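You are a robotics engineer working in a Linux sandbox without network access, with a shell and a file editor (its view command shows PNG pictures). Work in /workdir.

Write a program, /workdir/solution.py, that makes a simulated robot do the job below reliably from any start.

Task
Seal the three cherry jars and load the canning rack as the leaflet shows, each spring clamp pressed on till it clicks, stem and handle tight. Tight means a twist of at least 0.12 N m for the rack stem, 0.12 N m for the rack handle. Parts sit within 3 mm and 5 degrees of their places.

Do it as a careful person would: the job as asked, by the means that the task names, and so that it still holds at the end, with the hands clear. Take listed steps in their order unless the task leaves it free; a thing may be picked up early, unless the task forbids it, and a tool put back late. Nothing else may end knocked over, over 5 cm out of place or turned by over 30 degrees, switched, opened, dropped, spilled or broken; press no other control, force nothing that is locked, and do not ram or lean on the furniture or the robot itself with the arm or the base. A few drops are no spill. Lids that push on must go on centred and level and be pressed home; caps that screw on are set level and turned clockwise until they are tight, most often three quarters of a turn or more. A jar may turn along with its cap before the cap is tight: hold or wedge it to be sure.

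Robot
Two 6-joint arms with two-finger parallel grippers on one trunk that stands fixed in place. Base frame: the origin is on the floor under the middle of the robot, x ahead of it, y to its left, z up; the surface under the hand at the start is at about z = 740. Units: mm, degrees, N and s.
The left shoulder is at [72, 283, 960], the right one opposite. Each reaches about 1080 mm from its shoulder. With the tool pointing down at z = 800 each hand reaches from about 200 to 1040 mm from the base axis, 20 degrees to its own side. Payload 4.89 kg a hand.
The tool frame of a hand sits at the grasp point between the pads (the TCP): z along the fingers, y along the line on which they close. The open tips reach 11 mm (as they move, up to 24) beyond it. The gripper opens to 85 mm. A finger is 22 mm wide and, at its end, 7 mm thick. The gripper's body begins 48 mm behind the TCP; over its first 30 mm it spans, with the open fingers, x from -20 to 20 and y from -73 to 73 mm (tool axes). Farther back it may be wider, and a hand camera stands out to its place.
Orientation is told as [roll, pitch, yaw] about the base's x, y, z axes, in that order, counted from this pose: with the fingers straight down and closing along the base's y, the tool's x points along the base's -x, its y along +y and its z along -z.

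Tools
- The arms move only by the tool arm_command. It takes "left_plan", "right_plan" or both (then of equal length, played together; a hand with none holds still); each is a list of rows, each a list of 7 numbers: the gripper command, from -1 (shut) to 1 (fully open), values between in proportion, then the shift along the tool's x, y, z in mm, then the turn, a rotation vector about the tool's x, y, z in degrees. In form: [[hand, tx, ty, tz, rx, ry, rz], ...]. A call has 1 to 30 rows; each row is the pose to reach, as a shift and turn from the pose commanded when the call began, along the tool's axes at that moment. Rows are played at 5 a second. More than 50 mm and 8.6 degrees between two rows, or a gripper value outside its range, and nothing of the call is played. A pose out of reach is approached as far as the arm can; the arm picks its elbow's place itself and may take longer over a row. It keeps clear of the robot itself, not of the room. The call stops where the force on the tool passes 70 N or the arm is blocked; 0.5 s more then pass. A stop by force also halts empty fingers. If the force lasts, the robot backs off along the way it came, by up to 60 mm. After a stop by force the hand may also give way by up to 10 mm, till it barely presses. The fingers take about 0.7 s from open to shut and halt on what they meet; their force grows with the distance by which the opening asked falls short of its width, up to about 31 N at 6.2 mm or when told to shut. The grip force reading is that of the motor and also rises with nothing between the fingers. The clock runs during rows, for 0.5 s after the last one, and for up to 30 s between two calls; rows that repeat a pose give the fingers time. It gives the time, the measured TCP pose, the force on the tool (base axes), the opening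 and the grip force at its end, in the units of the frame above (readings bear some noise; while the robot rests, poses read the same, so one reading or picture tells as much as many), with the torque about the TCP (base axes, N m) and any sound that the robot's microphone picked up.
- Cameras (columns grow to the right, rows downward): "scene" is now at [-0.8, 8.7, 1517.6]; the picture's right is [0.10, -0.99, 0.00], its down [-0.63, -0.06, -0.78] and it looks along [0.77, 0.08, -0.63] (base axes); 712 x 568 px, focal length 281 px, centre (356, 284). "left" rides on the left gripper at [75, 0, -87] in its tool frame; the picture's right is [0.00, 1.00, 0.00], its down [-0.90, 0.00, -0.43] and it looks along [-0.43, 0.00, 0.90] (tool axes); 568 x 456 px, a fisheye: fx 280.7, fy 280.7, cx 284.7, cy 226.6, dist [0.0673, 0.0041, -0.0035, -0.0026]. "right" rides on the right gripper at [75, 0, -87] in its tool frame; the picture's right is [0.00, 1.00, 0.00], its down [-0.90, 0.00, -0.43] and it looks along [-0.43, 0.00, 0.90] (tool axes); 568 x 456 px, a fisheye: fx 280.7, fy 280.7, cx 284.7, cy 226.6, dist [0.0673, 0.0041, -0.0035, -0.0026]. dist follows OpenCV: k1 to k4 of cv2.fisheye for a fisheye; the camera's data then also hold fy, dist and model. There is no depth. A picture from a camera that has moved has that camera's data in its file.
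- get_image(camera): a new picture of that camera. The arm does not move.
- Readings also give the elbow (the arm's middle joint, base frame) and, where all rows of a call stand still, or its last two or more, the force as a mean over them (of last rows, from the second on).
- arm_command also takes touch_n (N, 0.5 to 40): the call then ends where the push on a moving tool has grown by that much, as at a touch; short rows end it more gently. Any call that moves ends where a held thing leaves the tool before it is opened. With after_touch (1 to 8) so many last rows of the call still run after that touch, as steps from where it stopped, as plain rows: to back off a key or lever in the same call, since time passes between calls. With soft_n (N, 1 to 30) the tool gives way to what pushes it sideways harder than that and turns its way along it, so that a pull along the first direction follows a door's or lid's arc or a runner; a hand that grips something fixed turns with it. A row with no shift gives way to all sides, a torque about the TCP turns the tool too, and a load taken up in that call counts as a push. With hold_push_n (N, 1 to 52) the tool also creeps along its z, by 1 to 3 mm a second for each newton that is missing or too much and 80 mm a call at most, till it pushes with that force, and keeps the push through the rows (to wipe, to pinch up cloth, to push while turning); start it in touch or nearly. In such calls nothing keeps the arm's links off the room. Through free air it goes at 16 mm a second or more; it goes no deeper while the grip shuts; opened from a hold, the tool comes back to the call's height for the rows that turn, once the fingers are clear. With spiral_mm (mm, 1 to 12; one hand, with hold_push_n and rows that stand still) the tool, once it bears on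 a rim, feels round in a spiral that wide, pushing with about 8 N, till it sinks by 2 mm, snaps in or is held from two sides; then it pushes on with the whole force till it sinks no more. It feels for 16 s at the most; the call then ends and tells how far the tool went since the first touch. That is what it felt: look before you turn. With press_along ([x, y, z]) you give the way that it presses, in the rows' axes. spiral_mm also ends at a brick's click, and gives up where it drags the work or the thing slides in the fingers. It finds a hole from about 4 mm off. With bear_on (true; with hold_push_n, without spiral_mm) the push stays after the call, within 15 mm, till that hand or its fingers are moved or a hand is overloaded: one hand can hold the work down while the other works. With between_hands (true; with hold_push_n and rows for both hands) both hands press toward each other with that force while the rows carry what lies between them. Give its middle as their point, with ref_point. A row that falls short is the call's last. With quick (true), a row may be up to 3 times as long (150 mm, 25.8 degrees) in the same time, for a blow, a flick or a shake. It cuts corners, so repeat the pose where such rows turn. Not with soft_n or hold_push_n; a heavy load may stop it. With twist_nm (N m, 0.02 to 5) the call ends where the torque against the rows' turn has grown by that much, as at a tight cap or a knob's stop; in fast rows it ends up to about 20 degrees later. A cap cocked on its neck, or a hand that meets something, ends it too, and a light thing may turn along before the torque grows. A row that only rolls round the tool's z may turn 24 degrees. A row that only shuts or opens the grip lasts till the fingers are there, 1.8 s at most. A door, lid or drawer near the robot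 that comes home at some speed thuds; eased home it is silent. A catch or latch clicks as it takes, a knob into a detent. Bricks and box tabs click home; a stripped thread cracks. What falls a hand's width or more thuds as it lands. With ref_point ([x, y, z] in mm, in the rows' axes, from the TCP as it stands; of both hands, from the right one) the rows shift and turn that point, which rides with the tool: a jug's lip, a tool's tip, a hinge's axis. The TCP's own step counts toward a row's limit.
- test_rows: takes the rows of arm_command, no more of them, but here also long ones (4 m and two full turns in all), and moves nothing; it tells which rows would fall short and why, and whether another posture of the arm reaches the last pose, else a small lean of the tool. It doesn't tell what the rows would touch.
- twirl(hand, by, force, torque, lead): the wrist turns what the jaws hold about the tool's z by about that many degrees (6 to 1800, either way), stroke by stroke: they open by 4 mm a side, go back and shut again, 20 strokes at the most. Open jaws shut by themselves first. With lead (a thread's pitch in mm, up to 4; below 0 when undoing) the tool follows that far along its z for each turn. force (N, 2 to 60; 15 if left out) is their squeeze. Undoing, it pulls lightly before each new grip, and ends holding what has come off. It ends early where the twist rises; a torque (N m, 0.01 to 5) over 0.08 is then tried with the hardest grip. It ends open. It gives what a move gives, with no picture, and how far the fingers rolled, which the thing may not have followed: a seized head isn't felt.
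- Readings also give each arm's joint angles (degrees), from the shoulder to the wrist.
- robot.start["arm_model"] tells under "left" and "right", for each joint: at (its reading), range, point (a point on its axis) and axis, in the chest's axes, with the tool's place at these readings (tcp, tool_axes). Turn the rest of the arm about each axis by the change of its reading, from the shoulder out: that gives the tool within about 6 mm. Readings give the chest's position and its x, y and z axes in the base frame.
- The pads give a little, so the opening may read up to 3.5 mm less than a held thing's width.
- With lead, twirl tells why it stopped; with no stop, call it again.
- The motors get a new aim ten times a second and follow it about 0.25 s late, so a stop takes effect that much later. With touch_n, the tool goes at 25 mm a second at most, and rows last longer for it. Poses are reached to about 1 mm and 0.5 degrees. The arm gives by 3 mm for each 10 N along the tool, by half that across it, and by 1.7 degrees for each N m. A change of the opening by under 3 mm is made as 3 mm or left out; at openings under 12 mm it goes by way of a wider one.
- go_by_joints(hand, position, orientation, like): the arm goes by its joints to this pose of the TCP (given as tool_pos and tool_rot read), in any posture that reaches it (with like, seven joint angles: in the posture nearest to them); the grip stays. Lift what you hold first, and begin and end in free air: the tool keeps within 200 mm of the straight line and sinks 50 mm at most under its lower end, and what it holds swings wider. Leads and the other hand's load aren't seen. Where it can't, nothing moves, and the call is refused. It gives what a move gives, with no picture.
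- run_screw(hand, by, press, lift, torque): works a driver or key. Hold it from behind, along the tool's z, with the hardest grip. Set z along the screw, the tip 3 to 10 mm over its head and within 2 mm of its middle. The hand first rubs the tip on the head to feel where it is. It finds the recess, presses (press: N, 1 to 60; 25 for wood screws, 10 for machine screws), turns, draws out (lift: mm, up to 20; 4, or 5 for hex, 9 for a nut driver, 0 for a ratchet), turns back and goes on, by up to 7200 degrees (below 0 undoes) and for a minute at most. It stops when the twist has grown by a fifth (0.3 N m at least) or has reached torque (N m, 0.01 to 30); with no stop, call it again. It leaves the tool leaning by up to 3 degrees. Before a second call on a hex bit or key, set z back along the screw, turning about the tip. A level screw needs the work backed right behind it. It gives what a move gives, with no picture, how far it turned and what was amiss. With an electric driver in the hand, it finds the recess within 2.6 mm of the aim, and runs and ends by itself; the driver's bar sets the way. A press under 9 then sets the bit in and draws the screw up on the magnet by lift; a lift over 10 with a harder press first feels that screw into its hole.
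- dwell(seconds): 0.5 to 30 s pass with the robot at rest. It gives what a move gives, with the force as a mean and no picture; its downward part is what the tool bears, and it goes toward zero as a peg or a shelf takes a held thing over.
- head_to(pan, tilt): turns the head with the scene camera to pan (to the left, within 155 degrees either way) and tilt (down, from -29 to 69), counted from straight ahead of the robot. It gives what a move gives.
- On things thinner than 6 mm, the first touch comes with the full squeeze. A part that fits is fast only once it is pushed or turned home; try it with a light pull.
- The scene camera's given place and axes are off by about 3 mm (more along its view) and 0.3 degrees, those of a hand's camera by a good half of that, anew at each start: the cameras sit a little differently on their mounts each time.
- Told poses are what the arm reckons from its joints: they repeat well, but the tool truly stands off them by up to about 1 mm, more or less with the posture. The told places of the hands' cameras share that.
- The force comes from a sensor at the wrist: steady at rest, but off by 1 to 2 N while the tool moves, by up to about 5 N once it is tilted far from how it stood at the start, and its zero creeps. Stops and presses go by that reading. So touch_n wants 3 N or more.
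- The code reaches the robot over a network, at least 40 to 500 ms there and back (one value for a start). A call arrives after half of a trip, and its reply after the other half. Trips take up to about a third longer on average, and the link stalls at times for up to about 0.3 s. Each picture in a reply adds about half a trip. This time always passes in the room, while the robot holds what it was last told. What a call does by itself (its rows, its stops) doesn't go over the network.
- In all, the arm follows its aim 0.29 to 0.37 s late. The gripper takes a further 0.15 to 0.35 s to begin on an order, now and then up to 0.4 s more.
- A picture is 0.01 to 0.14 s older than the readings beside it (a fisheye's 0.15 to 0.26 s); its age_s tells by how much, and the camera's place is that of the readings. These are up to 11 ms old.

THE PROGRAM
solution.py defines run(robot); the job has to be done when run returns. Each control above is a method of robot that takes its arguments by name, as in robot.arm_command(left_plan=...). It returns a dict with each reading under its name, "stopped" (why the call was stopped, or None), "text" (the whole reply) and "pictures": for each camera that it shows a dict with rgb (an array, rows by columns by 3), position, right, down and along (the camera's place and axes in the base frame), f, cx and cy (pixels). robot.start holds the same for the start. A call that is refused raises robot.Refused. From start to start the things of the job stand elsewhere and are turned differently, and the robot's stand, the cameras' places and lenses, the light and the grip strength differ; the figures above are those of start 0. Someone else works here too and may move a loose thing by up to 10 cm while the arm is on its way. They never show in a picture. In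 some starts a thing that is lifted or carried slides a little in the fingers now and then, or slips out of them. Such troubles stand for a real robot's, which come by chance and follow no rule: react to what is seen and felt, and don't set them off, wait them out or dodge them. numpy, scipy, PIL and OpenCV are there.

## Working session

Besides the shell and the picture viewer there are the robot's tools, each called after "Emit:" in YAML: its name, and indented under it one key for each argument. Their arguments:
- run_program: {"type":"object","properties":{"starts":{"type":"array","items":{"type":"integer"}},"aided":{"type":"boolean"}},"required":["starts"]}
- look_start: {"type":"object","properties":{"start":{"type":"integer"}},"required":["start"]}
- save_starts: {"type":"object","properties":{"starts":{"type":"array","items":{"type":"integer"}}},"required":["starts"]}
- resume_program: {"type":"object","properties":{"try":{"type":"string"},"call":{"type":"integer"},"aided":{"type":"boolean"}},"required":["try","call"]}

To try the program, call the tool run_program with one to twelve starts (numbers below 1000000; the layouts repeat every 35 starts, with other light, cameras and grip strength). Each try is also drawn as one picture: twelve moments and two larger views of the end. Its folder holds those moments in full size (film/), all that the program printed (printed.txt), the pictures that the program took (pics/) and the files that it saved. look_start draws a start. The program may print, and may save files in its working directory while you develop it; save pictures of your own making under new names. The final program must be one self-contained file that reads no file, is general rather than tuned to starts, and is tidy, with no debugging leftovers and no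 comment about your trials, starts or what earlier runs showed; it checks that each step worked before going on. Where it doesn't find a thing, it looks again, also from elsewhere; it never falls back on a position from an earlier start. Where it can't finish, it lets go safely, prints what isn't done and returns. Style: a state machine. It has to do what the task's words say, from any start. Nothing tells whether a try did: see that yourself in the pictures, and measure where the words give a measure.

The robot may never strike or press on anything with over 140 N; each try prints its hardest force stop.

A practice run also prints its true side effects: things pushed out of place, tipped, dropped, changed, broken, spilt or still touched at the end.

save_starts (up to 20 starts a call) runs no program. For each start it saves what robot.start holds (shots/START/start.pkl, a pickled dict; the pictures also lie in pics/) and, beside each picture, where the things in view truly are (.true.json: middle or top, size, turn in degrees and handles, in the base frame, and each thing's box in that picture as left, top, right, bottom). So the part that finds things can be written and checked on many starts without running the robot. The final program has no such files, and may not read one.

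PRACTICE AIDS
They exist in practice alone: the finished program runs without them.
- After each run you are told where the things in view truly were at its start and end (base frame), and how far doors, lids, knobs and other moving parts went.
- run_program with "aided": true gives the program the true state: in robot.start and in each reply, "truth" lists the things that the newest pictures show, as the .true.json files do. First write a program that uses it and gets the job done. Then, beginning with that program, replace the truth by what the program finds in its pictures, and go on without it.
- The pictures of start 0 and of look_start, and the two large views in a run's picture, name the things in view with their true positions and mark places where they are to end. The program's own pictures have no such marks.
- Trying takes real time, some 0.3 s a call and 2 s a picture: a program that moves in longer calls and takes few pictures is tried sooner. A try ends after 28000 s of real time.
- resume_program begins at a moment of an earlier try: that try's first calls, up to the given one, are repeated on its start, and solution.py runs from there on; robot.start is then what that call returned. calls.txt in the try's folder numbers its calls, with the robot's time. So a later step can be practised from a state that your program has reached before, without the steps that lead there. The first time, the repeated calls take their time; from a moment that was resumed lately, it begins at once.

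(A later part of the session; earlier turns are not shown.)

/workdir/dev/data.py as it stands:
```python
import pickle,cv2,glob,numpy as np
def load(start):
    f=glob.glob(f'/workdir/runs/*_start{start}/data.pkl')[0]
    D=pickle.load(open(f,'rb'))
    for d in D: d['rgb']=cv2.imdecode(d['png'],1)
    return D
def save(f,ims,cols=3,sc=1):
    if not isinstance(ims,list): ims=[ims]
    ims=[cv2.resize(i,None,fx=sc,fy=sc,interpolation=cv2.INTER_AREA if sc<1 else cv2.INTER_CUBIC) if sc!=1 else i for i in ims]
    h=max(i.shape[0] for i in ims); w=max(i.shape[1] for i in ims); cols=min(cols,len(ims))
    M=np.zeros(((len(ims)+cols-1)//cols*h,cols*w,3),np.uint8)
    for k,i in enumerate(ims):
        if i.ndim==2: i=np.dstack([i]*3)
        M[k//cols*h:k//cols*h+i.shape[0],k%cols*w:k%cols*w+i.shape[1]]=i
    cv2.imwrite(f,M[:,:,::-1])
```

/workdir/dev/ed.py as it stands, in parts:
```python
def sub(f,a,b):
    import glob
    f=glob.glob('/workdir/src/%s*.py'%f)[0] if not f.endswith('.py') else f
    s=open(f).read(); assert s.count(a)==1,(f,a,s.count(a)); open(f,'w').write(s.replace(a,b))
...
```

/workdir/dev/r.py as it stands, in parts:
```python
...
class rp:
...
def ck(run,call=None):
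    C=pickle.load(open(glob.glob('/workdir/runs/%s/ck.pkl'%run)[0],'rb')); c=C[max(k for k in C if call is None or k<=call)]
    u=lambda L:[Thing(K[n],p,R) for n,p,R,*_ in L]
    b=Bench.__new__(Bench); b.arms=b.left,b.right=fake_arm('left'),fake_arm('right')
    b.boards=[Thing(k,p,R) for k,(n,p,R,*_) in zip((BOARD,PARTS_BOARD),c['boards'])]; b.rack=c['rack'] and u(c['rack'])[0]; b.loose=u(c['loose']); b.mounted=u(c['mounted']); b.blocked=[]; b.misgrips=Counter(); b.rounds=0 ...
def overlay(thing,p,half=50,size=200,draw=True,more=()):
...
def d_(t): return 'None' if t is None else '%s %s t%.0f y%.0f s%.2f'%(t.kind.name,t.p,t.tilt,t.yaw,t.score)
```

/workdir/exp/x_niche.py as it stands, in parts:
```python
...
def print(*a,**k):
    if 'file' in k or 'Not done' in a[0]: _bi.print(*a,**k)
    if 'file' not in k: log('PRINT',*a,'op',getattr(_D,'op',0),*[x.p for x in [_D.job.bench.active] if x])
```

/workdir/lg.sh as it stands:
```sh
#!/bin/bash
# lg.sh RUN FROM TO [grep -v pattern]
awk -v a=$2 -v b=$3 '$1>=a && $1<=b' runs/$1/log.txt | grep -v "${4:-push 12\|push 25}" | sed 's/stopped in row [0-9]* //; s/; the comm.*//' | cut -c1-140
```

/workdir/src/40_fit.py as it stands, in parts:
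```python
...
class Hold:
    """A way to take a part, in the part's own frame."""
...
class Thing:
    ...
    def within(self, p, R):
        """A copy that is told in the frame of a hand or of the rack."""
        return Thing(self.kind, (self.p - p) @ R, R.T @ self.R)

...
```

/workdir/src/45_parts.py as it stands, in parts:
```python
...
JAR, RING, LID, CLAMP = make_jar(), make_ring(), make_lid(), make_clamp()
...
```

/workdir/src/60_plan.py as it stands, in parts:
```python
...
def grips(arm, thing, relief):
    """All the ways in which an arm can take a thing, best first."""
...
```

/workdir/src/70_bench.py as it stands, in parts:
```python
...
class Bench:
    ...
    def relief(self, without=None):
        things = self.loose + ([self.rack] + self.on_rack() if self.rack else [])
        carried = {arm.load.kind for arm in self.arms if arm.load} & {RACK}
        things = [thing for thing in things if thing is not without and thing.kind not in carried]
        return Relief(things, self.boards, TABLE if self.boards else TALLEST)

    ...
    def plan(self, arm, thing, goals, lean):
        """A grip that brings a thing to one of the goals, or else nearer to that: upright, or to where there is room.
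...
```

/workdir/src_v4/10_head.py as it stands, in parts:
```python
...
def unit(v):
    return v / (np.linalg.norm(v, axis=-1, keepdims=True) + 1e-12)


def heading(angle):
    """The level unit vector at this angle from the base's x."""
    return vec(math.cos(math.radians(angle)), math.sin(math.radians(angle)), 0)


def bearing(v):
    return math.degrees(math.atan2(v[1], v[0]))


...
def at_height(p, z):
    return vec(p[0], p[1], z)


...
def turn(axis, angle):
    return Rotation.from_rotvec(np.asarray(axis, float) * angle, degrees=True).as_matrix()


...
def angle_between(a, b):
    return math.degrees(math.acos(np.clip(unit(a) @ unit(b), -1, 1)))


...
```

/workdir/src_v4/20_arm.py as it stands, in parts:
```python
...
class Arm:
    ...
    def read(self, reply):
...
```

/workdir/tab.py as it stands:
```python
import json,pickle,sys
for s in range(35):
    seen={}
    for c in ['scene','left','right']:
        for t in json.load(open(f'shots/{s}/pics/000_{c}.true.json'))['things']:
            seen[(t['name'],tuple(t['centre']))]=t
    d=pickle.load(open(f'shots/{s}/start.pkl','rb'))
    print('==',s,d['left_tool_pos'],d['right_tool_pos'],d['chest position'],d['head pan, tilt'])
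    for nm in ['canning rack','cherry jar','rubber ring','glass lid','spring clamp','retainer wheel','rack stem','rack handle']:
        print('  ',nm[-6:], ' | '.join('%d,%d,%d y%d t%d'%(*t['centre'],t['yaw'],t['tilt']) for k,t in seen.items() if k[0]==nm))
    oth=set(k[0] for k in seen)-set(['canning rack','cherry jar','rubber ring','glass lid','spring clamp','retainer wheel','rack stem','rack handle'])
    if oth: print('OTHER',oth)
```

```bash
cd /workdir; cat src/55_find.py; cat dev/r.py dev/t36.py exp/dev.py
```

```text
# --------------------------------------------------------------------------- finding the parts

LEVEL = 4, 4, 0.05, 0.1, 0.1, 5     # the slack of a thing whose height and tilt are known


class Ground:
    """What loose parts may rest on: the table, the boards, and the rack with what is on it."""

    def __init__(self, boards, fixtures):
        self.boards, self.fixtures, self.relief = boards, fixtures, Relief(fixtures)

    def under(self, points):
        """The height of what lies under each point; what rises well above a point stands beside it."""
        tops = self.relief.tops(points, 2)
        height = np.where(tops < points[:, 2] + 20, tops, PLATE_TOP)
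        for board in self.boards:
            x, y, _ = ((points - board.p) @ board.R).T
            height[(np.abs(x) < 150) & (np.abs(y) < 130) & (height < BOARD_TOP)] = BOARD_TOP
            if board.kind is BOARD:
                height[(np.abs(x) < 130) & (np.abs(wrap(x, 100)) < 27) & (np.abs(np.abs(y) - 13) < 3)] = BOARD_TOP + 8
        return height


def settle(thing, ground):
    """Lets a thing sink and tip until it rests on the ground."""
    for _ in range(4):
        skin = thing.place(thing.kind.skin)
        arms, gaps = skin - thing.middle, skin[:, 2] - ground.under(skin)
        low = gaps < gaps.min() + 14
        rise = np.column_stack([np.ones(low.sum()), arms[low, :2], -arms[low, :2]])
        x = linprog([1, 0.6, 0.6, 0.6, 0.6], -rise, gaps[low], bounds=[(None, None)] + [(0, 0.15)] * 4).x
        slope = x[1:3] - x[3:]
        thing = thing.moved(x[0] * Z, turn(vec(slope[1], -slope[0], 0), math.degrees(1)))
        if np.abs(slope).max() < 0.01:
            break
    return thing


def posed(kind, middle, yaw=0.0, tilt=0.0):
    """A part with its middle at a point, tipped about its own x and turned to a yaw."""
    R = turn(Z, yaw) @ turn(X, tilt)
    return Thing(kind, middle - R @ kind.middle, R)


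def stood(kind, point, yaw, ground):
    """A part that stands upright on the ground under a point."""
    return Thing(kind, at_height(point, ground.under(at_height(point, TABLE)[None])[0]), turn(Z, yaw))


def best_views(pictures, point, count):
    """The nearest pictures that show a point and its surroundings."""
    def cost(picture):
        hidden = 1 - picture.shows(picture.project(point + circle(30, 0, 8))).mean()
        return np.linalg.norm(picture.position - point) * (1 + hidden)
    return sorted(pictures, key=cost)[:count]


def spot_boards(pictures):
    """The boards to the left and to the right, found by their wooden colour and their size."""
    grid = Map((450, -750), (1200, 800), 4.0)
    warmth = blur(grid.fuse(pictures, BOARD_TOP, lambda rgb, _: log_ratio(rgb, 0, 1) + 0.3 * log_ratio(rgb, 1, 2)), 0.8)
    falls = np.dstack([shifted(warmth, -dx, -dy) - shifted(warmth, dx, dy) for dx, dy in ((1, 0), (0, 1), (-1, 0), (0, -1))])
    layers = np.clip(falls / 0.05, -1, 1)
    points, tangents = along(BOARD.skin * (1, 1, 0), 12, closed=True)

    def template(yaw):
        return points @ turn(Z, yaw).T, [round(bearing(tangent) / 90 - 1) % 4 for tangent in tangents]

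    score, yaws = grid.match(layers, template, range(-20, 21))
    boards = [posed(BOARD, at_height(grid.xy[cell], BOARD_TOP), float(yaws[cell])) for cell in grid.peaks(score, 300, 0.4, 2)]
    boards = [fit(board, best_views(pictures, board.p, 4), (20, 20, 0.1, 0.1, 0.1, 10), 14) for board in boards]
    if len(boards) < 2 or min(board.score for board in boards) < 1:
        return None
    left, right = sorted(boards, key=lambda board: -board.p[1])
    right = Thing(PARTS_BOARD, right.p, right.R)
    return [left, fit(right, best_views(pictures, right.place(vec(-55, 75, 0)), 4), (5, 5, 0.1, 0.1, 0.1, 3), 6)]


def redness(rgb, _):
    red = log_ratio(rgb, 0, 1)
    return ramp(red, 0.25, 0.6) * ramp(red - 1.6 * log_ratio(rgb, 1, 2), -0.25, 0.1)


def orangeness(rgb, _):
    red = log_ratio(rgb, 0, 1)
    return ramp(red - 0.3 * log_ratio(rgb, 1, 2), 0.13, 0.3) * ramp(log_ratio(rgb, 1, 2), 0.12, 0.3)


def blueness(rgb, _):
    return ramp(log_ratio(rgb, 2, 1) + 0.5 * log_ratio(rgb, 2, 0), 0.1, 0.45)


def blackness(rgb, picture):
    return ramp(-rgb.max(2) / picture.brightness, -0.42, -0.24)


def oddness(rgb, _):
    """How much a narrow thing differs in hue from what it stands on."""
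    usual = cv2.medianBlur(rgb.astype(np.uint8), 35).astype(np.float32)
    return ramp(np.hypot(*(log_ratio(rgb, k, 1) - log_ratio(usual, k, 1) for k in (0, 2))), 0.03, 0.15)


def directed(derivative):
    """A cue with one layer for each 22.5 degrees of direction across a contour."""
    def cue(rgb, _):
        return np.dstack([derivative(rgb, *heading(22.5 * k)[:2].tolist()) for k in range(8)])
    return cue


def shifted(image, dx, dy):
    return cv2.warpAffine(image, np.float32([[1, 0, -dy], [0, 1, -dx]]), image.shape[1::-1], borderMode=cv2.BORDER_REPLICATE)


def crisp_edge(rgb, dx, dy):
    def slope(u, v, span):
        return shifted(rgb, u * span, v * span) - shifted(rgb, -u * span, -v * span)
    across = np.linalg.norm(slope(dx, dy, 1) - 0.25 * slope(dx, dy, 3.5), axis=2)
    excess = (across - np.linalg.norm(slope(-dy, dx, 1), axis=2) * 0.7) / (blur(rgb.mean(2), 3) + 25)
    return ramp(excess, 0, 0.05)


def thin_line(rgb, dx, dy):
    grey = rgb @ np.float32([0.15, 0.3, 0.55])
    grey = (grey + shifted(grey, -dy, dx) + shifted(grey, dy, -dx)) / 3
    sides = np.maximum(shifted(grey, 2 * dx, 2 * dy), shifted(grey, -2 * dx, -2 * dy))
    return ramp((grey - sides) / (blur(grey, 3) + 25), 0.005, 0.09)


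def contour_template(points, tangents):
    def template(yaw):
        angles = np.degrees(np.arctan2(tangents[:, 1], tangents[:, 0])) + yaw + 90
        return points @ turn(Z, yaw).T, np.rint(angles / 22.5).astype(int) % 8
    return template


def region_template(inside, outside):
    """Colour that is to be found at some points (layer 0) and missed at others (layer 1)."""
    return lambda yaw: (np.vstack([inside, outside]) @ turn(Z, yaw).T, [0] * len(inside) + [1] * len(outside))


def spot(kind, pictures, low, high, allowed, lift=0):
    """Rough poses in an area at which a part of this kind may be, best first. lift raises the search over the table."""
    grid = Map(low, high, 1.25 if kind in (LID, CLAMP) else 2.0)
    hints = []

    def note(z, tilt, score, yaws):
        points = np.dstack([grid.xy, np.full(grid.shape, z + lift)])
        for cell in grid.peaks(np.where(allowed(points), score, -1), 25, 0.01, 12):
            hints.append(replace(posed(kind, points[cell], float(yaws[cell]), tilt), score=float(score[cell])))

    def colour(cue, z, inside, outside, yaws=(0,), tilt=0):
        layer = blur(grid.fuse(pictures, z + lift, cue), 0.7)
        note(z, tilt, *grid.match(np.dstack([layer, -layer]), region_template(inside, outside), yaws))

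    def contour(derivative, z, shape, yaws=(0,), tilt=0):
        layers = blur(grid.fuse(pictures, z + lift, directed(derivative)), 0.6)
        note(z, tilt, *grid.match(layers - layers.mean(2, keepdims=True), contour_template(*shape), yaws))

    disc = lathe((5, 0), (10, 0), (15, 0))
    if kind is JAR:
        for z in 767, 800:
            colour(redness, z, disc, circle(42, 0))
    elif kind is RING:
        for z in 745, 757:
            colour(orangeness, z, circle(25.3, 0), lathe((17, 0), (34, 0), count=18))
    elif kind is WHEEL:
        colour(blueness, 748, circle(55, 0), circle(66, 0))
    elif kind is HANDLE:
        colour(blackness, 765, disc, circle(32, 0, 72))
    elif kind is STEM:
        for z, tilt in (755, 90), (812, 0):
            colour(blackness, z, lathe((4, 0), (8, 0)), circle(22, 0, 48), tilt=tilt)
    elif kind is LID:
        for z in 747, 755:
            contour(crisp_edge, z, along(circle(28, 0), 3, True))
    else:
        lying, edge = posed(CLAMP, np.zeros(3), 0, 90), CLAMP.contours[0]
        for z in 754, 762:
            contour(thin_line, z, (lying.place(edge.points), edge.tangents @ lying.R.T), range(0, 360, 5), 90)
        beside = np.vstack([filled((-26, 26), (y, y), (0, 0)) for y in (-14, -12, 12, 14)])
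        for z in 749, 774:
            colour(oddness, z, filled((-26, 26), (-3, 3), (0, 0)), beside, range(0, 180, 10))
    return sorted(hints, key=score_of, reverse=True)


def guesses(hint, ground):
    """The ways in which a part may stand or lie near a rough pose."""
    kind, point = hint.kind, hint.middle

    def resting(yaws, tilt):
        return [settle(posed(kind, point, yaw, tilt), ground) for yaw in yaws]

    def near_edges(step, yaw=0, tilt=0):
        """Beside an edge, a small shift decides whether the part tips over it."""
        found = resting([yaw], tilt)
        for angle in range(0, 360, 90):
            other = settle(posed(kind, point + step * heading(angle), yaw, tilt), ground)
            if all(angle_between(other.R[:, 2], thing.R[:, 2]) + angle_between(other.R[:, 1], thing.R[:, 1]) > 7
                   or abs(other.middle[2] - thing.middle[2]) > 4 for thing in found):
                found.append(other)
        return found

    def spun(things, angles):
        return [thing.moved(0, turn(thing.R[:, 2], angle)) for thing in things for angle in angles]

    if kind is JAR:
        return near_edges(14) + resting(range(0, 360, 30), 90)
    if kind is HANDLE:
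        return near_edges(6) + resting([0], 180) + resting(range(0, 360, 40), 60)
    if kind is LID:
        return near_edges(6, tilt=180 if hint.tilt > 135 else 0)
    if kind is WHEEL:
        return spun(resting([0], 0), range(0, 60, 8))
    if kind is RING:
        return spun(near_edges(6), range(0, 360, 15))
    if kind is STEM:
        if hint.lies:
            return resting(range(0, 360, 20), 90)
        return [stood(kind, point, yaw, ground) for yaw in (0, 20, 40)]
    if hint.lies:
        return near_edges(6, bearing(hint.R[:, 2]) + 90, 90)
    return spun(resting([hint.yaw], 0) + resting([hint.yaw], 180), (-10, 0, 10))


def refit(thing, pictures, ground, reach=4):
    """Fits a loose thing anew, resting on what is under it wherever the pictures allow that."""
    free = fit(thing, pictures, (reach, reach, 2, 4, 4, 8), reach)
    if thing.kind is STEM and free.tilt < 15:
        return fit(stood(STEM, free.middle, free.yaw, ground), pictures, LEVEL, 8)
    rested = settle(free, ground)
    if abs(rested.middle[2] - free.middle[2]) > 7 or angle_apart(rested.R, free.R) > 10:
        return free
    rested = fit(rested, pictures, LEVEL, 5)
    return rested if rested.score > 0.8 * free.score else free


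def examine(hint, pictures, ground, reach=12):
    """The pose near a rough one that explains the pictures best."""
    def rough(guess):
        return fit(guess, pictures, (reach, reach, 2, 4, 4, 15), reach)

    best = max(map(rough, guesses(hint, ground)), key=score_of)
    if hint.kind is JAR and best.lies:
        turned = best.moved(0, turn(Z, 180))
        others = [rough(jar.moved(step * jar.R[:, 2])) for jar in (best, turned) for step in (-12, 0, 12)]
        best = max([best] + others, key=score_of)
    return refit(best, pictures, ground)


def score_of(thing):
    return thing.score


def footprint(thing):
    """How near to a thing's middle no other thing's middle can be."""
    return {RACK: 100, WHEEL: 62, JAR: 40, RING: 40, LID: 40}.get(thing.kind, 19)


def find(kind, count, pictures, ground, others, area):
    """What the pictures show of so many parts of a kind in an area, apart from the other things; likeliest first."""
    board, rack = ground.boards[1], ground.fixtures[0]

    def allowed(points):
        free = on_table(ground.boards, points)
        for other in others:
            for core in other.place(np.outer((12, 37, 62), Z)) if other.kind is JAR else [other.middle]:
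                free &= np.linalg.norm((points - core)[..., :2], axis=-1) > footprint(other)
        return free

    hints = spot(kind, pictures, *area, allowed)
    if kind is CLAMP:
        hints = [posed(CLAMP, board.place(vec(x, 75, 23)), board.yaw + 90) for x in BLOCKS_AT] + hints[:33]
    elif kind is STEM:
        hints = [posed(STEM, board.place(SOCKET_AT + 58 * Z))] + hints[:8]
    else:
        hints = hints[:2 * count + 3]
    if rack not in others and np.all(np.clip(rack.p[:2], area[0][:2], area[1][:2]) == rack.p[:2]):
        hints += spot(kind, pictures, rack.p - 130, rack.p + 130, allowed, lift=75)[:5]
        on_jars = [jar.p + 76 * Z for jar in ground.fixtures if jar.kind is JAR and kind in (RING, LID, CLAMP)]
        hints += [posed(kind, point, rack.yaw + 90) for point in on_jars if allowed(point)]
    found = []
    for hint in hints:
        sure = [thing for thing in found if thing.score > 1.4]
        if len(sure) < count and all(apart(hint.middle, thing.middle) > footprint(thing) for thing in sure):
            thing = examine(hint, best_views(pictures, hint.middle, 3), ground)
            if thing.score > 0.9 and allowed(thing.middle):
                found.append(thing)
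                found.sort(key=score_of, reverse=True)
                found = [a for k, a in enumerate(found) if all(apart(a.middle, b.middle) > footprint(b) for b in found[:k])]
    return found


def on_table(boards, points):
    """Whether points lie over the table, but not where the leaflet stands behind the gap between the boards."""
    x, y, _ = np.moveaxis(points - (boards[0].p + boards[1].p) / 2, -1, 0)
    return (x > 15 - BOARDS_FROM_EDGE) & (np.abs(y) < HALF_TABLE - 20) & ((x < 165) | (np.abs(y) > 235))


import glob,types,time,pickle,os,sys
for f in sorted(glob.glob('/workdir/src/[1-7]*.py')): exec(compile(open(f).read(),f,'exec'))
from data import save
np.set_printoptions(precision=1,suppress=True,linewidth=200)
K={k.name:k for k in(JAR,RING,LID,CLAMP,WHEEL,HANDLE,STEM,RACK)}
def fake_arm(side,p=None,R=None,opening=85):
    a=Arm.__new__(Arm); a.side=side; a.sign=1 if side=='left' else -1; a.base=vec(60,420*a.sign,960); a.lens=np.zeros(6)
    a.load=a.hold=None; a.p=vec(700,-200,900) if p is None else p; a.R=tool_axes(0) if R is None else R; a.opening=a.width=opening; return a
class rp:
    def __init__(s,run): s.D=pickle.load(open(glob.glob('/workdir/runs/%s/pics.pkl'%run)[0],'rb'))
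    def __len__(s): return len(s.D)
    def __getitem__(s,n):
        d=s.D[n]; a=fake_arm(d['side'],d['p'],d['R'],d['opening']); a.lens=d['lens']
        P=Picture(dict(d['data'],rgb=cv2.imdecode(d['png'],1)),a); P.truth=d['truth']; P.call=d['call']; P.n=n
        P.held=d['held'] and Thing(K[d['held'][0]],*d['held'][1:]); return P
def ck(run,call=None):
    C=pickle.load(open(glob.glob('/workdir/runs/%s/ck.pkl'%run)[0],'rb')); c=C[max(k for k in C if call is None or k<=call)]
    u=lambda L:[Thing(K[n],p,R) for n,p,R,*_ in L]
    b=Bench.__new__(Bench); b.arms=b.left,b.right=fake_arm('left'),fake_arm('right')
    b.boards=[Thing(k,p,R) for k,(n,p,R,*_) in zip((BOARD,PARTS_BOARD),c['boards'])]; b.rack=c['rack'] and u(c['rack'])[0]; b.loose=u(c['loose']); b.mounted=u(c['mounted']); b.blocked=[]; b.misgrips=Counter(); b.rounds=0; return b
def overlay(thing,p,half=50,size=200,draw=True,more=()):
    uv=p.project(thing.middle); h=half*p.focal[0]/np.linalg.norm(thing.middle-p.position); k=size/2/h
    im=cv2.warpAffine(p.rgb,np.array([[1/k,0,uv[0]-h],[0,1/k,uv[1]-h]]),(size,size),flags=cv2.INTER_CUBIC|cv2.WARP_INVERSE_MAP)
    for t in [thing,*more]:
      c=edge_candidates(t,p,3) if draw else None
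      if c:
        g=(c[3]*np.exp(-.5*(c[2]/c[4])**2)).max(1)
        for q,v in zip((p.project(c[0])-uv+h)*k,g): cv2.circle(im,(int(round(q[0])),int(round(q[1]))),1 if size>260 else 0,(0,255,0) if v>.3 else (0,80,255),-1)
    cv2.putText(im,'#%d %.2f t%d'%(getattr(p,'n',0),thing.score,thing.tilt),(2,11),0,.4,(255,0,255),1)
    return im
def d_(t): return 'None' if t is None else '%s %s t%.0f y%.0f s%.2f'%(t.kind.name,t.p,t.tilt,t.yaw,t.score)
exec(open('r.py').read())
b=ck('031_start113',1603); P=rp('031_start113'); arm=b.right
c=Thing(CLAMP,vec(481.4,-201.7,773.5),turn(Z,160)@turn(X,180)); b.loose.append(c)
rel=b.relief(without=c); G=grips(arm,c,rel); place=b.spare_place(arm); print(place,[d_(t) for t in b.loose])
for g in G:
    for up in sideways(g.load):
        l=angle_between(g.load.R@up,-Z)
        if l<66: print(CLAMP.holds.index(g.hold),round(angle_between(g.R[:,2],-Z)),round(bearing(g.R[:,2])),round(l),bool(best_goal(arm,g.load,g.hold,stood_on(g.load,place,up),rel)),end=' | ')
g,up=[(g,up) for g in G for up in sideways(g.load) if 40<angle_between(g.load.R@up,-Z)<50][0]
print()
for goal in stood_on(g.load,place,up)[::3]:
    p,R=tool_for(g.load,goal); f=p+finger_points(g.hold.opening)@R.T
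    print(p,round(bearing(R[:,2])),'t%.0f'%goal.tilt,'reach',arm.reaches(p,R,6),'bulk %.1f'%rel.headroom(bulk_points(arm,p,R,68),8),'f %.1f'%rel.headroom(f,2))


# ---- development logging
import pickle as _pk, time as _tm, traceback as _tb
np.set_printoptions(precision=1,suppress=True,linewidth=220)
class _D: calls=0; t=0; truth={}; pics=[]; f=None; job=None
def log(*a):
    if _D.f is None: _D.f=open('log.txt','w')
    print('%4d'%_D.calls,*[round(x,2) if isinstance(x,float) else x for x in a],file=_D.f,flush=True)
class _Spy:
    def __init__(s,r): s._r=r; s.start=r.start; s.Refused=r.Refused
    def __getattr__(s,n):
        def f(**k):
            r=getattr(s._r,n)(**k); _D.calls+=1; _D.t=r.get('time',_D.t); _D.last=r
            if 'heard' in r.get('text',''): log('  HEARD',r['text'].split('heard')[1][:60].split('\n')[0])
            if r.get('stopped') and 'as much as was asked' not in r['stopped']: log('  STOP',r['stopped'][:80])
            return r
        return f
def _d(t): return 'None' if t is None else '%s %s t%.0f y%.0f s%.2f'%(t.kind.name,t.p,t.tilt,t.yaw,t.score)
def _wrap(cls,name,after=None,before=None):
    old=getattr(cls,name)
    def new(*a,**k):
        if before: before(*a,**k)
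        r=old(*a,**k)
        if after: after(r,*a,**k)
        return r
    setattr(cls,name,new)
def _pic(r,arm):
    d=dict(_D.last['pictures'][arm.side]); d.pop('rgb'); r.n=len(_D.pics); _D.P=r
    _D.pics.append(dict(data=d,side=arm.side,p=arm.p,R=arm.R,opening=arm.opening,lens=arm.lens,call=_D.calls,truth=_D.last.get('truth'),
        png=cv2.imencode('.jpg',r.rgb,[cv2.IMWRITE_JPEG_QUALITY,97,cv2.IMWRITE_JPEG_SAMPLING_FACTOR,cv2.IMWRITE_JPEG_SAMPLING_FACTOR_444])[1],
        held=arm.load and (arm.load.kind.name,arm.held.p,arm.held.R)))
_wrap(Arm,'picture',_pic)
_fnd=find
def find(k,c,P,g,o,a):
    r=_fnd(k,c,P,g,o,a); log('find #%d-%d'%(P[0].n,P[-1].n),k.name,c,' '.join('%d@%d,%d,%d'%(t.score*100,*t.middle) for t in r[:5])); return r
_wrap(Arm,'jaws',lambda r,a,w:w==0 and setattr(_D,'op',a.opening))
_wrap(Bench,'calibrate',lambda r,b,a:log('lens',a.side,a.lens[:3],a.lens[3:]*10))
_wrap(Bench,'look_anew',lambda r,b,t,P:log(' seen #%d'%P[-1].n,_d(r) if r else 'NOT '+_d(t)))
_wrap(Bench,'grasp',lambda r,b,a,g:log(' grasped op %.1f'%a.opening,'err',a.p-g.p),lambda b,a,g:log('GRASP',g.load.kind.name,'hold',[h is g.hold for h in g.load.kind.holds].index(True),'lean %.0f cost %.0f roll %.0f'%(angle_between(g.R[:,2],-Z),g.cost,a.roll(g.p,g.R))))
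_wrap(Bench,'release',None,lambda b,a:log(' release',_d(a.held) if a.load else a.p,'lean %.0f'%angle_between(a.R[:,2],-Z),'F',a.force))
_wrap(Arm,'feel_down',lambda r,a,p,*x:r and log('  touch',a.held.p if a.load else a.p,'short %.1f'%(a.p[2]-p[2])))
def _sits(self,arm,g,pictures,anew=False):
    global fit
    old=fit; F=[]
    def f(*a,**k): F.append(old(*a,**k)); return F[-1]
    fit=f
    try: ok=_sits0(self,arm,g,pictures,anew)
    finally: fit=old
    n=3 if g.kind is STEM else 1; s=max(F[:n],key=score_of); r=max(F[n:],key=score_of)
    log(' confirm' if self.state is not State.REVIEW else ' review','#%d'%(len(_D.pics)-1),g.kind.name,'OK' if ok else 'BAD','seated %.2f'%s.score,s.p-g.p,'free %.2f'%r.score,r.middle-g.middle,'t%.0f dyaw %.0f'%(r.tilt,wrap(r.yaw-g.yaw)),'rack',self.bench.rack.p[:2],'%.0f'%self.bench.rack.yaw)
    return ok
_sits0=Job.sits; Job.sits=_sits
_wrap(Job,'insert',lambda r,j,a,g,t:r or log(' insert FAILED'),lambda j,a,g,t:log('INSERT #%d'%(len(_D.pics)-1),_d(g),'jar',[m for m in j.bench.mounted if m.kind is JAR][j.next_seat(g.kind)].p[:2]-SEATS[j.next_seat(g.kind)][:2] if g.kind in(RING,LID,CLAMP) else ''))
_wrap(Bench,'come_to_rack',lambda r,b,a,p,R:r or log(' doorstep NOT seen #%d'%(len(_D.pics)-1)))
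_wrap(Bench,'locate_rack',None,lambda b,a:a.load and log(' locate with load'))
_wrap(Job,'probe',lambda r,j,a,p,R,rim:log('  probe gap',r,'off',(a.p-p)[:2]))
_wrap(Bench,'drag_out',lambda r,b,a,t:log(' dragged',a.p),lambda b,a,t:log('DRAG',_d(t)))
_wrap(Bench,'measure_stem',lambda r,b,a:log(' measured',_d(a.held)))
_wrap(Job,'check',lambda r,j:log(' check',_d(fit(j.bench.on_rack(WHEEL)[0],[_D.P],(1,1,1,1,1,10),8)),'want',_d(j.bench.on_rack(WHEEL)[0])))
def _play(r,a,poses,**o):
    if 'hold_push_n' in o: log('  push',o['hold_push_n'],'rows',len(poses),a.p,'roll %.0f'%a.roll(a.p,a.R),'F',a.force,'M',np.round(a.moment*100),'op %.1f'%a.opening)
_wrap(Arm,'play',_play)
def print(*a,**k):
    import builtins
    if 'file' not in k: log('PRINT',*a,'op',getattr(_D,'op',0),*[x.p for x in [_D.job.bench.active] if x])
    builtins.print(*a,**k)
_K={k.name:k for k in(JAR,RING,LID,CLAMP,WHEEL,HANDLE,STEM,RACK)}; _CK={}
def _ck(job,st):
    b=job.bench; e=lambda L:[(t.kind.name,t.p,t.R) for t in L]
    _CK[_D.calls]=dict(state=st.name,boards=e(b.boards),rack=b.rack and e([b.rack]),loose=e(b.loose),mounted=e(b.mounted),lens=[a.lens for a in b.arms],width=[a.width for a in b.arms],active=b.active and b.active.side,
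        lost=[a.lost for a in b.arms],clamps_home=job.clamps_home)
    _pk.dump(_CK,open('ck.pkl','wb')); log('==',st.name,'t %.0f'%_D.t)
RESUME=None
def run(robot):
    job=_D.job=Job(_Spy(robot))
    for st,f in list(job.steps.items()): job.steps[st]=lambda st=st,f=f:(_ck(job,st),f())[1]
    if RESUME:
        import glob; c=_pk.load(open(glob.glob('/workdir/runs/%s/ck.pkl'%RESUME[0])[0],'rb'))[RESUME[1]]; b=job.bench; u=lambda L:[Thing(_K[n],p,R) for n,p,R in L]
        b.boards=[Thing(k,p,R) for k,(n,p,R) in zip((BOARD,PARTS_BOARD),c['boards'])]; b.rack=u(c['rack'])[0]; b.loose=u(c['loose']); b.mounted=u(c['mounted'])
        for a,l,w in zip(b.arms,c['lens'],c['width']):
            a.lens,a.width=l,w
            if a.side==c['active']: b.active=a
        for a,l in zip(b.arms,c.get('lost',[None]*2)): a.lost=l
        job.clamps_home=c.get('clamps_home',3); job.state=State[c['state']]; _D.calls=RESUME[1]
    try: job.run()
    finally:
        log('END t %.0f pics %d cpu %.0f'%(_D.t,len(_D.pics),_tm.process_time())); _pk.dump(_D.pics,open('pics.pkl','wb'))
```

```bash
cd /workdir/dev; cat > t40.py <<'EOF'
exec(open('r.py').read())
P=rp('031_start107'); b=ck('031_start107',1225); arm=b.right
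print([d_(t) for t in b.loose]); print(d_(b.boards[1]))
c=[t for t in b.loose if t.kind is CLAMP]
ims=[overlay(c[0],P[n],70,450) for n in (219,230)]+[overlay(c[0],P[n],70,450,False) for n in (219,230)]
save('/workdir/v/a.png',ims,2)
for t in c: print(d_(t), t.within(b.boards[1].p,b.boards[1].R).middle, t.within(b.boards[1].p,b.boards[1].R).R)
EOF
python3 t40.py; cd ..; ./lg.sh 031_start107 1150 1300 'push \|probe\|touch' | head -60; cat dev/tab.py; cat shots/2/pics/000_right.true.json | head -50
```

```text
['wheel [ 701.9 -388.2  748. ] t0 y24 s0.00', 'handle [ 932.7 -456.5  748. ] t0 y4 s0.00', 'clamp [ 773.  -263.3  755. ] t90 y-106 s0.00']
board [ 825.8 -334.6  740.1] t0 y0 s0.00
clamp [ 773.  -263.3  755. ] t90 y-106 s0.00 [-73.   77.   14.7] [[-0.3 -0.  -1. ]
 [-1.  -0.   0.3]
 [-0.   1.  -0. ]]
1152  seen #204 clamp [ 773.  -263.3  755. ] t90 y-106 s1.67
1159  review #207 lid OK seated 1.94 [-0.7 -1.   0.3] free 1.92 [-0.6 -1.   0.1] t4 dyaw -0 rack [606.5 -40.6] 115
1159  review #207 lid OK seated 1.88 [ 0.  -0.9  0.3] free 1.89 [ 0.  -0.9  0.2] t1 dyaw 2 rack [606.5 -40.6] 115
1159 == CLAMP t 1665
1164  seen #209 clamp [ 990.1 -363.7  753.9] t80 y-139 s1.77
1167  seen #210 clamp [ 990.8 -363.5  750.8] t80 y-140 s1.44
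1170  seen #211 clamp [ 990.8 -363.4  750.9] t80 y-139 s1.39
1170 GRASP clamp hold 4 lean 45 cost 61 roll -135
1176  grasped op 62.7 err [-0.2 -0.  29.8]
1181  release clamp [ 571.4 -284.8  740. ] t0 y-170 s0.00 lean 35 F [-0.3  1.  -0.2]
1187  seen #212 clamp [ 572.5 -285.1  740. ] t0 y-163 s1.31
1190  seen #213 clamp [ 572.6 -285.3  740. ] t0 y-163 s1.42
1190 GRASP clamp hold 0 lean 0 cost 8 roll -17
1200  grasped op 14.1 err [-0.2 -0.3 30.2]
1205 INSERT #215 clamp [574.8 -86.6 804. ] t0 y-155 s0.00 jar [-1.4  1.3]
1208  release clamp [575.1 -86.3 803.1] t0 y-156 s0.00 lean 0 F [0.2 0.7 0.6]
1214  confirm #217 clamp OK seated 1.54 [-0.1 -0.5  0.5] free 1.54 [-0.7 -0.6  1.6] t1 dyaw -1 rack [606.4 -40.7] 115
1214 == CLICK t 1747
1219   HEARD : snap
1220 == CLAMP t 1758
1228  seen #219 clamp [ 772.8 -263.   755. ] t90 y-105 s1.54
1228 PRINT While setting the clamps on: there is no room to take the clamp. op 0.0 [ 800.9 -235.2  826.7]
1229 == REVIEW t 1770
1237 find #220-223 clamp 1 143@753,-257,755 94@673,-109,758
1241  seen #225 clamp [ 773.2 -263.3  755. ] t90 y-106 s1.70
1248  review #228 lid OK seated 2.03 [ 0.  -0.8  0.4] free 2.04 [-0.1 -0.8  0.3] t2 dyaw 1 rack [606.4 -40.7] 115
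1248 == CLAMP t 1797
1253  seen #230 clamp [ 772.9 -262.9  755. ] t90 y-105 s1.58
1253 PRINT While setting the clamps on: there is no room to take the clamp. op 0.0 [ 800.8 -235.2  826.1]
1254 == REVIEW t 1805
1262 find #231-234 clamp 1 142@753,-257,755
1266  seen #236 clamp [ 773.  -263.4  755. ] t90 y-106 s1.68
1273  review #239 lid OK seated 1.85 [ 0.  -0.6  0. ] free 1.86 [-0.  -0.6 -0.2] t1 dyaw 3 rack [606.6 -40.7] 115
1273 == CLAMP t 1832
1278  seen #241 clamp [ 773. -263.  755.] t90 y-105 s1.54
1278 PRINT While setting the clamps on: there is no room to take the clamp. op 0.0 [ 800.4 -235.9  825.7]
1279 == REVIEW t 1841
1287 find #242-245 clamp 1 144@753,-257,755
1291  seen #247 clamp [ 772.9 -263.1  755. ] t90 y-105 s1.65
1298  review #250 lid OK seated 1.93 [ 0.1 -0.8  0.3] free 1.98 [ 0.1 -0.8  0.1] t2 dyaw -0 rack [606.5 -40.4] 115
1298 == CLAMP t 1865
{"time_s": 0.0, "things": [{"name": "canning rack", "centre": [834.0, -64.0, 752.0], "size": [190.0, 190.0, 24.0], "yaw": -98.0, "tilt": 0, "foot_top_z": [740.0, 764.0], "box": [332, 265, 427, 341]}, {"name": "cherry jar", "centre": [737.0, 145.0, 785.0], "size": [56.0, 56.0, 74.0], "yaw": 176.0, "tilt": 0, "foot_top_z": [748.0, 821.0], "box": [472, 250, 516, 295]}, {"name": "rubber ring", "centre": [721.0, 255.0, 757.0], "size": [64.0, 56.0, 2.0], "yaw": 180.0, "tilt": 0, "foot_top_z": [756.0, 758.0], "box": [515, 241, 536, 268]}, {"name": "glass lid", "centre": [596.0, 302.0, 745.0], "size": [56.0, 56.0, 11.0], "yaw": -84.0, "tilt": 0, "foot_top_z": [740.0, 751.0], "box": [544, 183, 566, 212]}, {"name": "cherry jar", "centre": [822.0, 377.0, 785.0], "size": [56.0, 56.0, 74.0], "yaw": -90.0, "tilt": 0, "foot_top_z": [748.0, 821.0], "box": [532, 274, 569, 316]}, {"name": "rubber ring", "centre": [821.0, 255.0,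 757.0], "size": [64.0, 56.0, 2.0], "yaw": 180.0, "tilt": 0, "foot_top_z": [756.0, 758.0], "box": [499, 281, 520, 305]}, {"name": "glass lid", "centre": [825.0, 167.0, 753.0], "size": [56.0, 56.0, 11.0], "yaw": -90.0, "tilt": 0, "foot_top_z": [748.0, 759.0], "box": [467, 284, 492, 308]}, {"name": "cherry jar", "centre": [990.0, 365.0, 782.0], "size": [56.0, 56.0, 74.0], "yaw": -40.0, "tilt": 15, "foot_top_z": [736.0, 827.0], "box": [503, 325, 536, 362]}, {"name": "rubber ring", "centre": [921.0, 255.0, 757.0], "size": [64.0, 56.0, 2.0], "yaw": 180.0, "tilt": 0, "foot_top_z": [756.0, 758.0], "box": [483, 314, 504, 335]}, {"name": "glass lid", "centre": [925.0, 114.0, 751.0], "size": [56.0, 56.0, 11.0], "yaw": 170.0, "tilt": 12, "foot_top_z": [739.0, 764.0]}, {"name": "retainer wheel", "centre": [701.0, -388.0, 754.0], "size": [120.0, 120.0, 12.0], "yaw": -96.0, "tilt": 0, "foot_top_z": [748.0, 760.0], "box": [173, 217, 241, 278]}, {"name": "spring clamp", "centre": [756.0, -258.0, 755.0], "size": [67.0, 14.0, 36.0], "yaw": -106.0, "tilt": 90, "foot_top_z": [748.0, 762.0], "box": [262, 271, 302, 292]}, {"name": "spring clamp", "centre": [840.0, -354.0, 755.0], "size": [67.0, 14.0, 36.0], "yaw": 160.0, "tilt": 90, "foot_top_z": [748.0, 762.0], "box": [220, 297, 246, 328]}, {"name": "spring clamp", "centre": [979.0, -350.0, 754.0], "size": [67.0, 14.0, 36.0], "yaw": -138.0, "tilt": 81, "foot_top_z": [740.0, 767.0], "box": [225, 348, 256, 367]}, {"name": "rack stem", "centre": [925.0, -260.0, 802.0], "size": [20.0, 23.0, 108.0], "yaw": -90.0, "tilt": 0, "foot_top_z": [748.0, 856.0], "box": [276, 343, 287, 385]}, {"name": "rack handle", "centre": [932.0, -457.0, 764.0], "size": [40.0, 38.0, 32.0], "yaw": -5.0, "tilt": 0, "foot_top_z": [748.0, 780.0], "box": [179, 335, 199, 356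]}]}cat: dev/tab.py: No such file or directory
```

View /workdir/v/a.png

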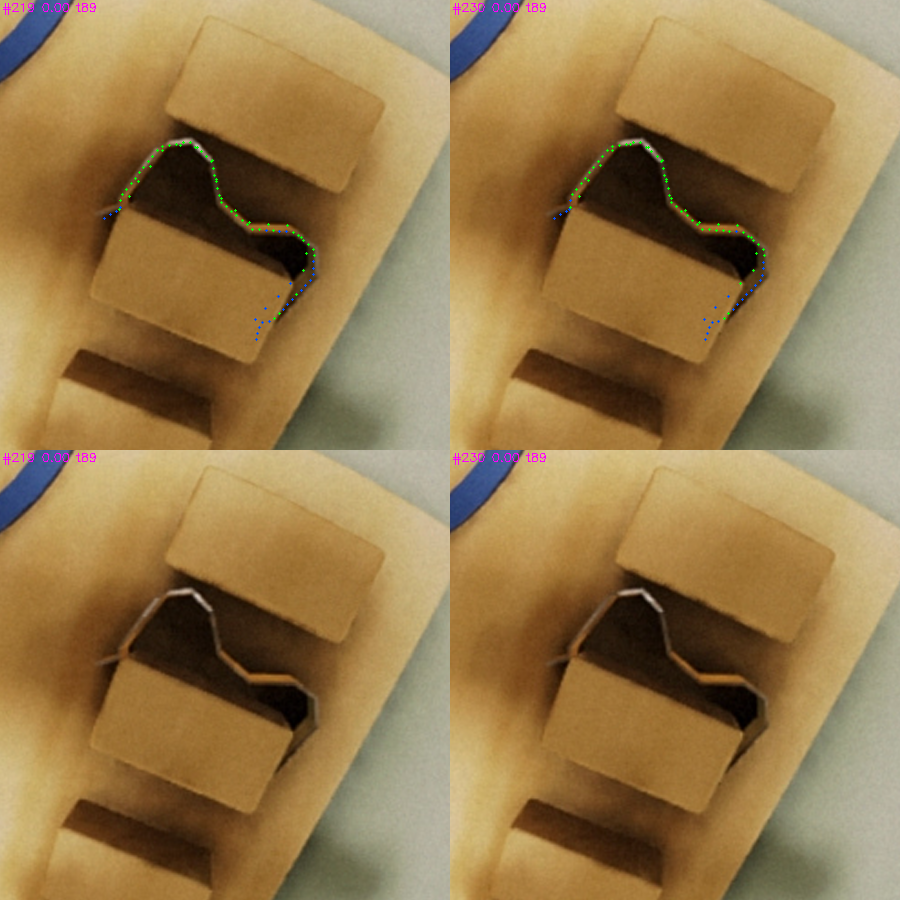

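```bash
cd /workdir/dev; cat ed.py; cat > e1.py <<'EOF'
from ed import sub,cut
sub('40',"""    asides: tuple = (0,)        # how far off the middle the open fingers may stand, to drag the part as they shut
""","""    asides: tuple = (0,)        # how far off the middle the open fingers may stand, to drag the part as they shut
    skews: tuple = (0,)         # how far askew they may stand, to turn the part as they shut
""")
sub('60',"""        return [(unit(at_height(way, 0)), way) for way in ways if abs(way[2]) < 0.55]
""","""        return [(heading(bearing(way) + skew), way) for way in ways if abs(way[2]) < 0.55 for skew in hold.skews]
""")
sub('45',"""             Hold((0, 0, 24), 60, across=(X,), **lying),
""","""             Hold((0, 0, 24), 60, across=(X,), skews=(0, -8, 8, -16, 16), **lying),
""")
EOF
python3 e1.py; cat > t41.py <<'EOF'
exec(open('r.py').read())
b=ck('031_start107',1225); arm=b.right
c=[t for t in b.loose if t.kind is CLAMP][0]
rel=b.relief(without=c); t=time.time(); G=grips(arm,c,rel); print(time.time()-t)
for g in G: print(CLAMP.holds.index(g.hold),round(angle_between(g.R[:,2],-Z)),round(bearing(g.R[:,1])),round(g.cost),g.p)
goals=[Thing(CLAMP,at_height(b.rack.p,800),turn(Z,90))]
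g,up=b.plan(arm,c,goals,21); print(CLAMP.holds.index(g.hold),round(angle_between(g.R[:,2],-Z)),round(bearing(g.R[:,1])),up)
EOF
python3 t41.py; cat t32.py t34.py; ls ../*.py . 
```

```text
def sub(f,a,b):
    import glob
    f=glob.glob('/workdir/src/%s*.py'%f)[0] if not f.endswith('.py') else f
    s=open(f).read(); assert s.count(a)==1,(f,a,s.count(a)); open(f,'w').write(s.replace(a,b))
def cut(f,a,b,new):
    import glob
    f=glob.glob('/workdir/src/%s*.py'%f)[0]; s=open(f).read(); assert s.count(a)==1,a
    i=s.index(a); j=s.index(b,i); open(f,'w').write(s[:i]+new+s[j:])
0.6470479965209961
4 0 82 70 [ 749.5 -259.4  768.8]
4 6 82 73 [ 751.1 -259.6  769.8]
4 6 82 73 [ 748.  -259.2  769.8]
4 0 -98 75 [ 749.5 -259.4  768.8]
4 6 -98 78 [ 748.  -259.2  769.8]
4 0 90 86 [ 749.9 -259.4  768.8]
4 6 90 89 [ 748.3 -259.4  769.8]
4 6 90 89 [ 751.5 -259.4  769.8]
4 12 90 92 [ 746.6 -259.5  770.7]
4 12 90 92 [ 753.2 -259.4  770.7]
4 20 90 96 [ 743.9 -259.5  771.4]
4 20 90 96 [ 755.9 -259.4  771.4]
4 28 90 100 [ 747.  -259.4  771.8]
4 28 90 100 [ 752.8 -259.4  771.8]
4 35 90 103 [ 745.3 -259.5  771.7]
4 45 90 108 [ 742.4 -259.5  771.1]
4 35 90 119 [ 751.7 -259.4  776.7]
4 0 82 [0. 1. 0.]
exec(open('r.py').read())
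# planner on the ring in the niche and on the hooked clamp
b=ck('029_start97',450); P=rp('029_start97')
r=examine(posed(RING,vec(691.6,60.5,754),153),[P[103],P[105]],b.ground()); print(d_(r))
b.left.p=vec(700,100,850)
t=time.time(); G=grips(b.left,r,b.relief(without=r)); print(len(G),[(RING.holds.index(g.hold),round(g.cost)) for g in G[:6]],time.time()-t)
b=ck('029_start98',800); P=rp('029_start98')
for ns,h in (((167,168),posed(CLAMP,vec(820,-206,755),-29,90)),((209,210),posed(CLAMP,vec(814,-198,755),-38,90))):
    c=examine(h,[P[n] for n in ns],b.ground()); print(d_(c))
    b.loose=[t for t in b.loose if apart(t.middle,c.middle)>30]+[c]
    goals=[Thing(CLAMP,at_height(b.rack.p,804),b.rack.R)]
    for k in range(4):
        t=time.time(); g,up=b.plan(b.right,c,goals,21); print(' hold',CLAMP.holds.index(g.hold),'lean %.0f cost %.0f'%(angle_between(g.R[:,2],-Z),g.cost),up,'%.1fs'%(time.time()-t)); b.misgrips[g.hold]+=1
    b.misgrips.clear()
exec(open('r.py').read())
b=ck('030_start98',1265)
for xy in ((567,354,751),(735,87,751),(800,240,759),(925,267,759),(500,47,751),(690,-40,751)):
    lid=Thing(LID,vec(*xy),turn(X,180)); old=b.loose; b.loose=[t for t in b.loose if apart(t.middle,lid.middle)>30]+[lid]
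    try:
        g,up=b.plan(b.left,lid,[lid],21); print(xy,'lean %.0f'%angle_between(g.R[:,2],-Z),round(bearing(g.R[:,2])),round(g.cost),up,'%.0f'%angle_between(g.load.R@up,-Z))
    except Failed as e: print(xy,e)
    b.loose=old
../solution.py
../tab.py

.:
base0.py
base1.py
base2.py
cam.py
crops.py
data.py
e1.py
e2.py
e3.py
e4.py
e5.py
e7.py
e8.py
e9.py
ed.py
h.py
lens.pkl
mont.py
r.py
scenes.pkl
t1.py
t10.py
t11.py
t12.py
t13.py
t14.py
t15.py
t16.py
t17.py
t18.py
t2.py
t20.py
t21.py
t22.py
t23.py
t24.py
t25.py
t26.py
t27.py
t28.py
t3.py
t30.py
t31.py
t32.py
t33.py
t34.py
t35.py
t36.py
t4.py
t40.py
t41.py
t5.py
t6.py
t7.py
t8.py
t9.py
t_rack.py
```

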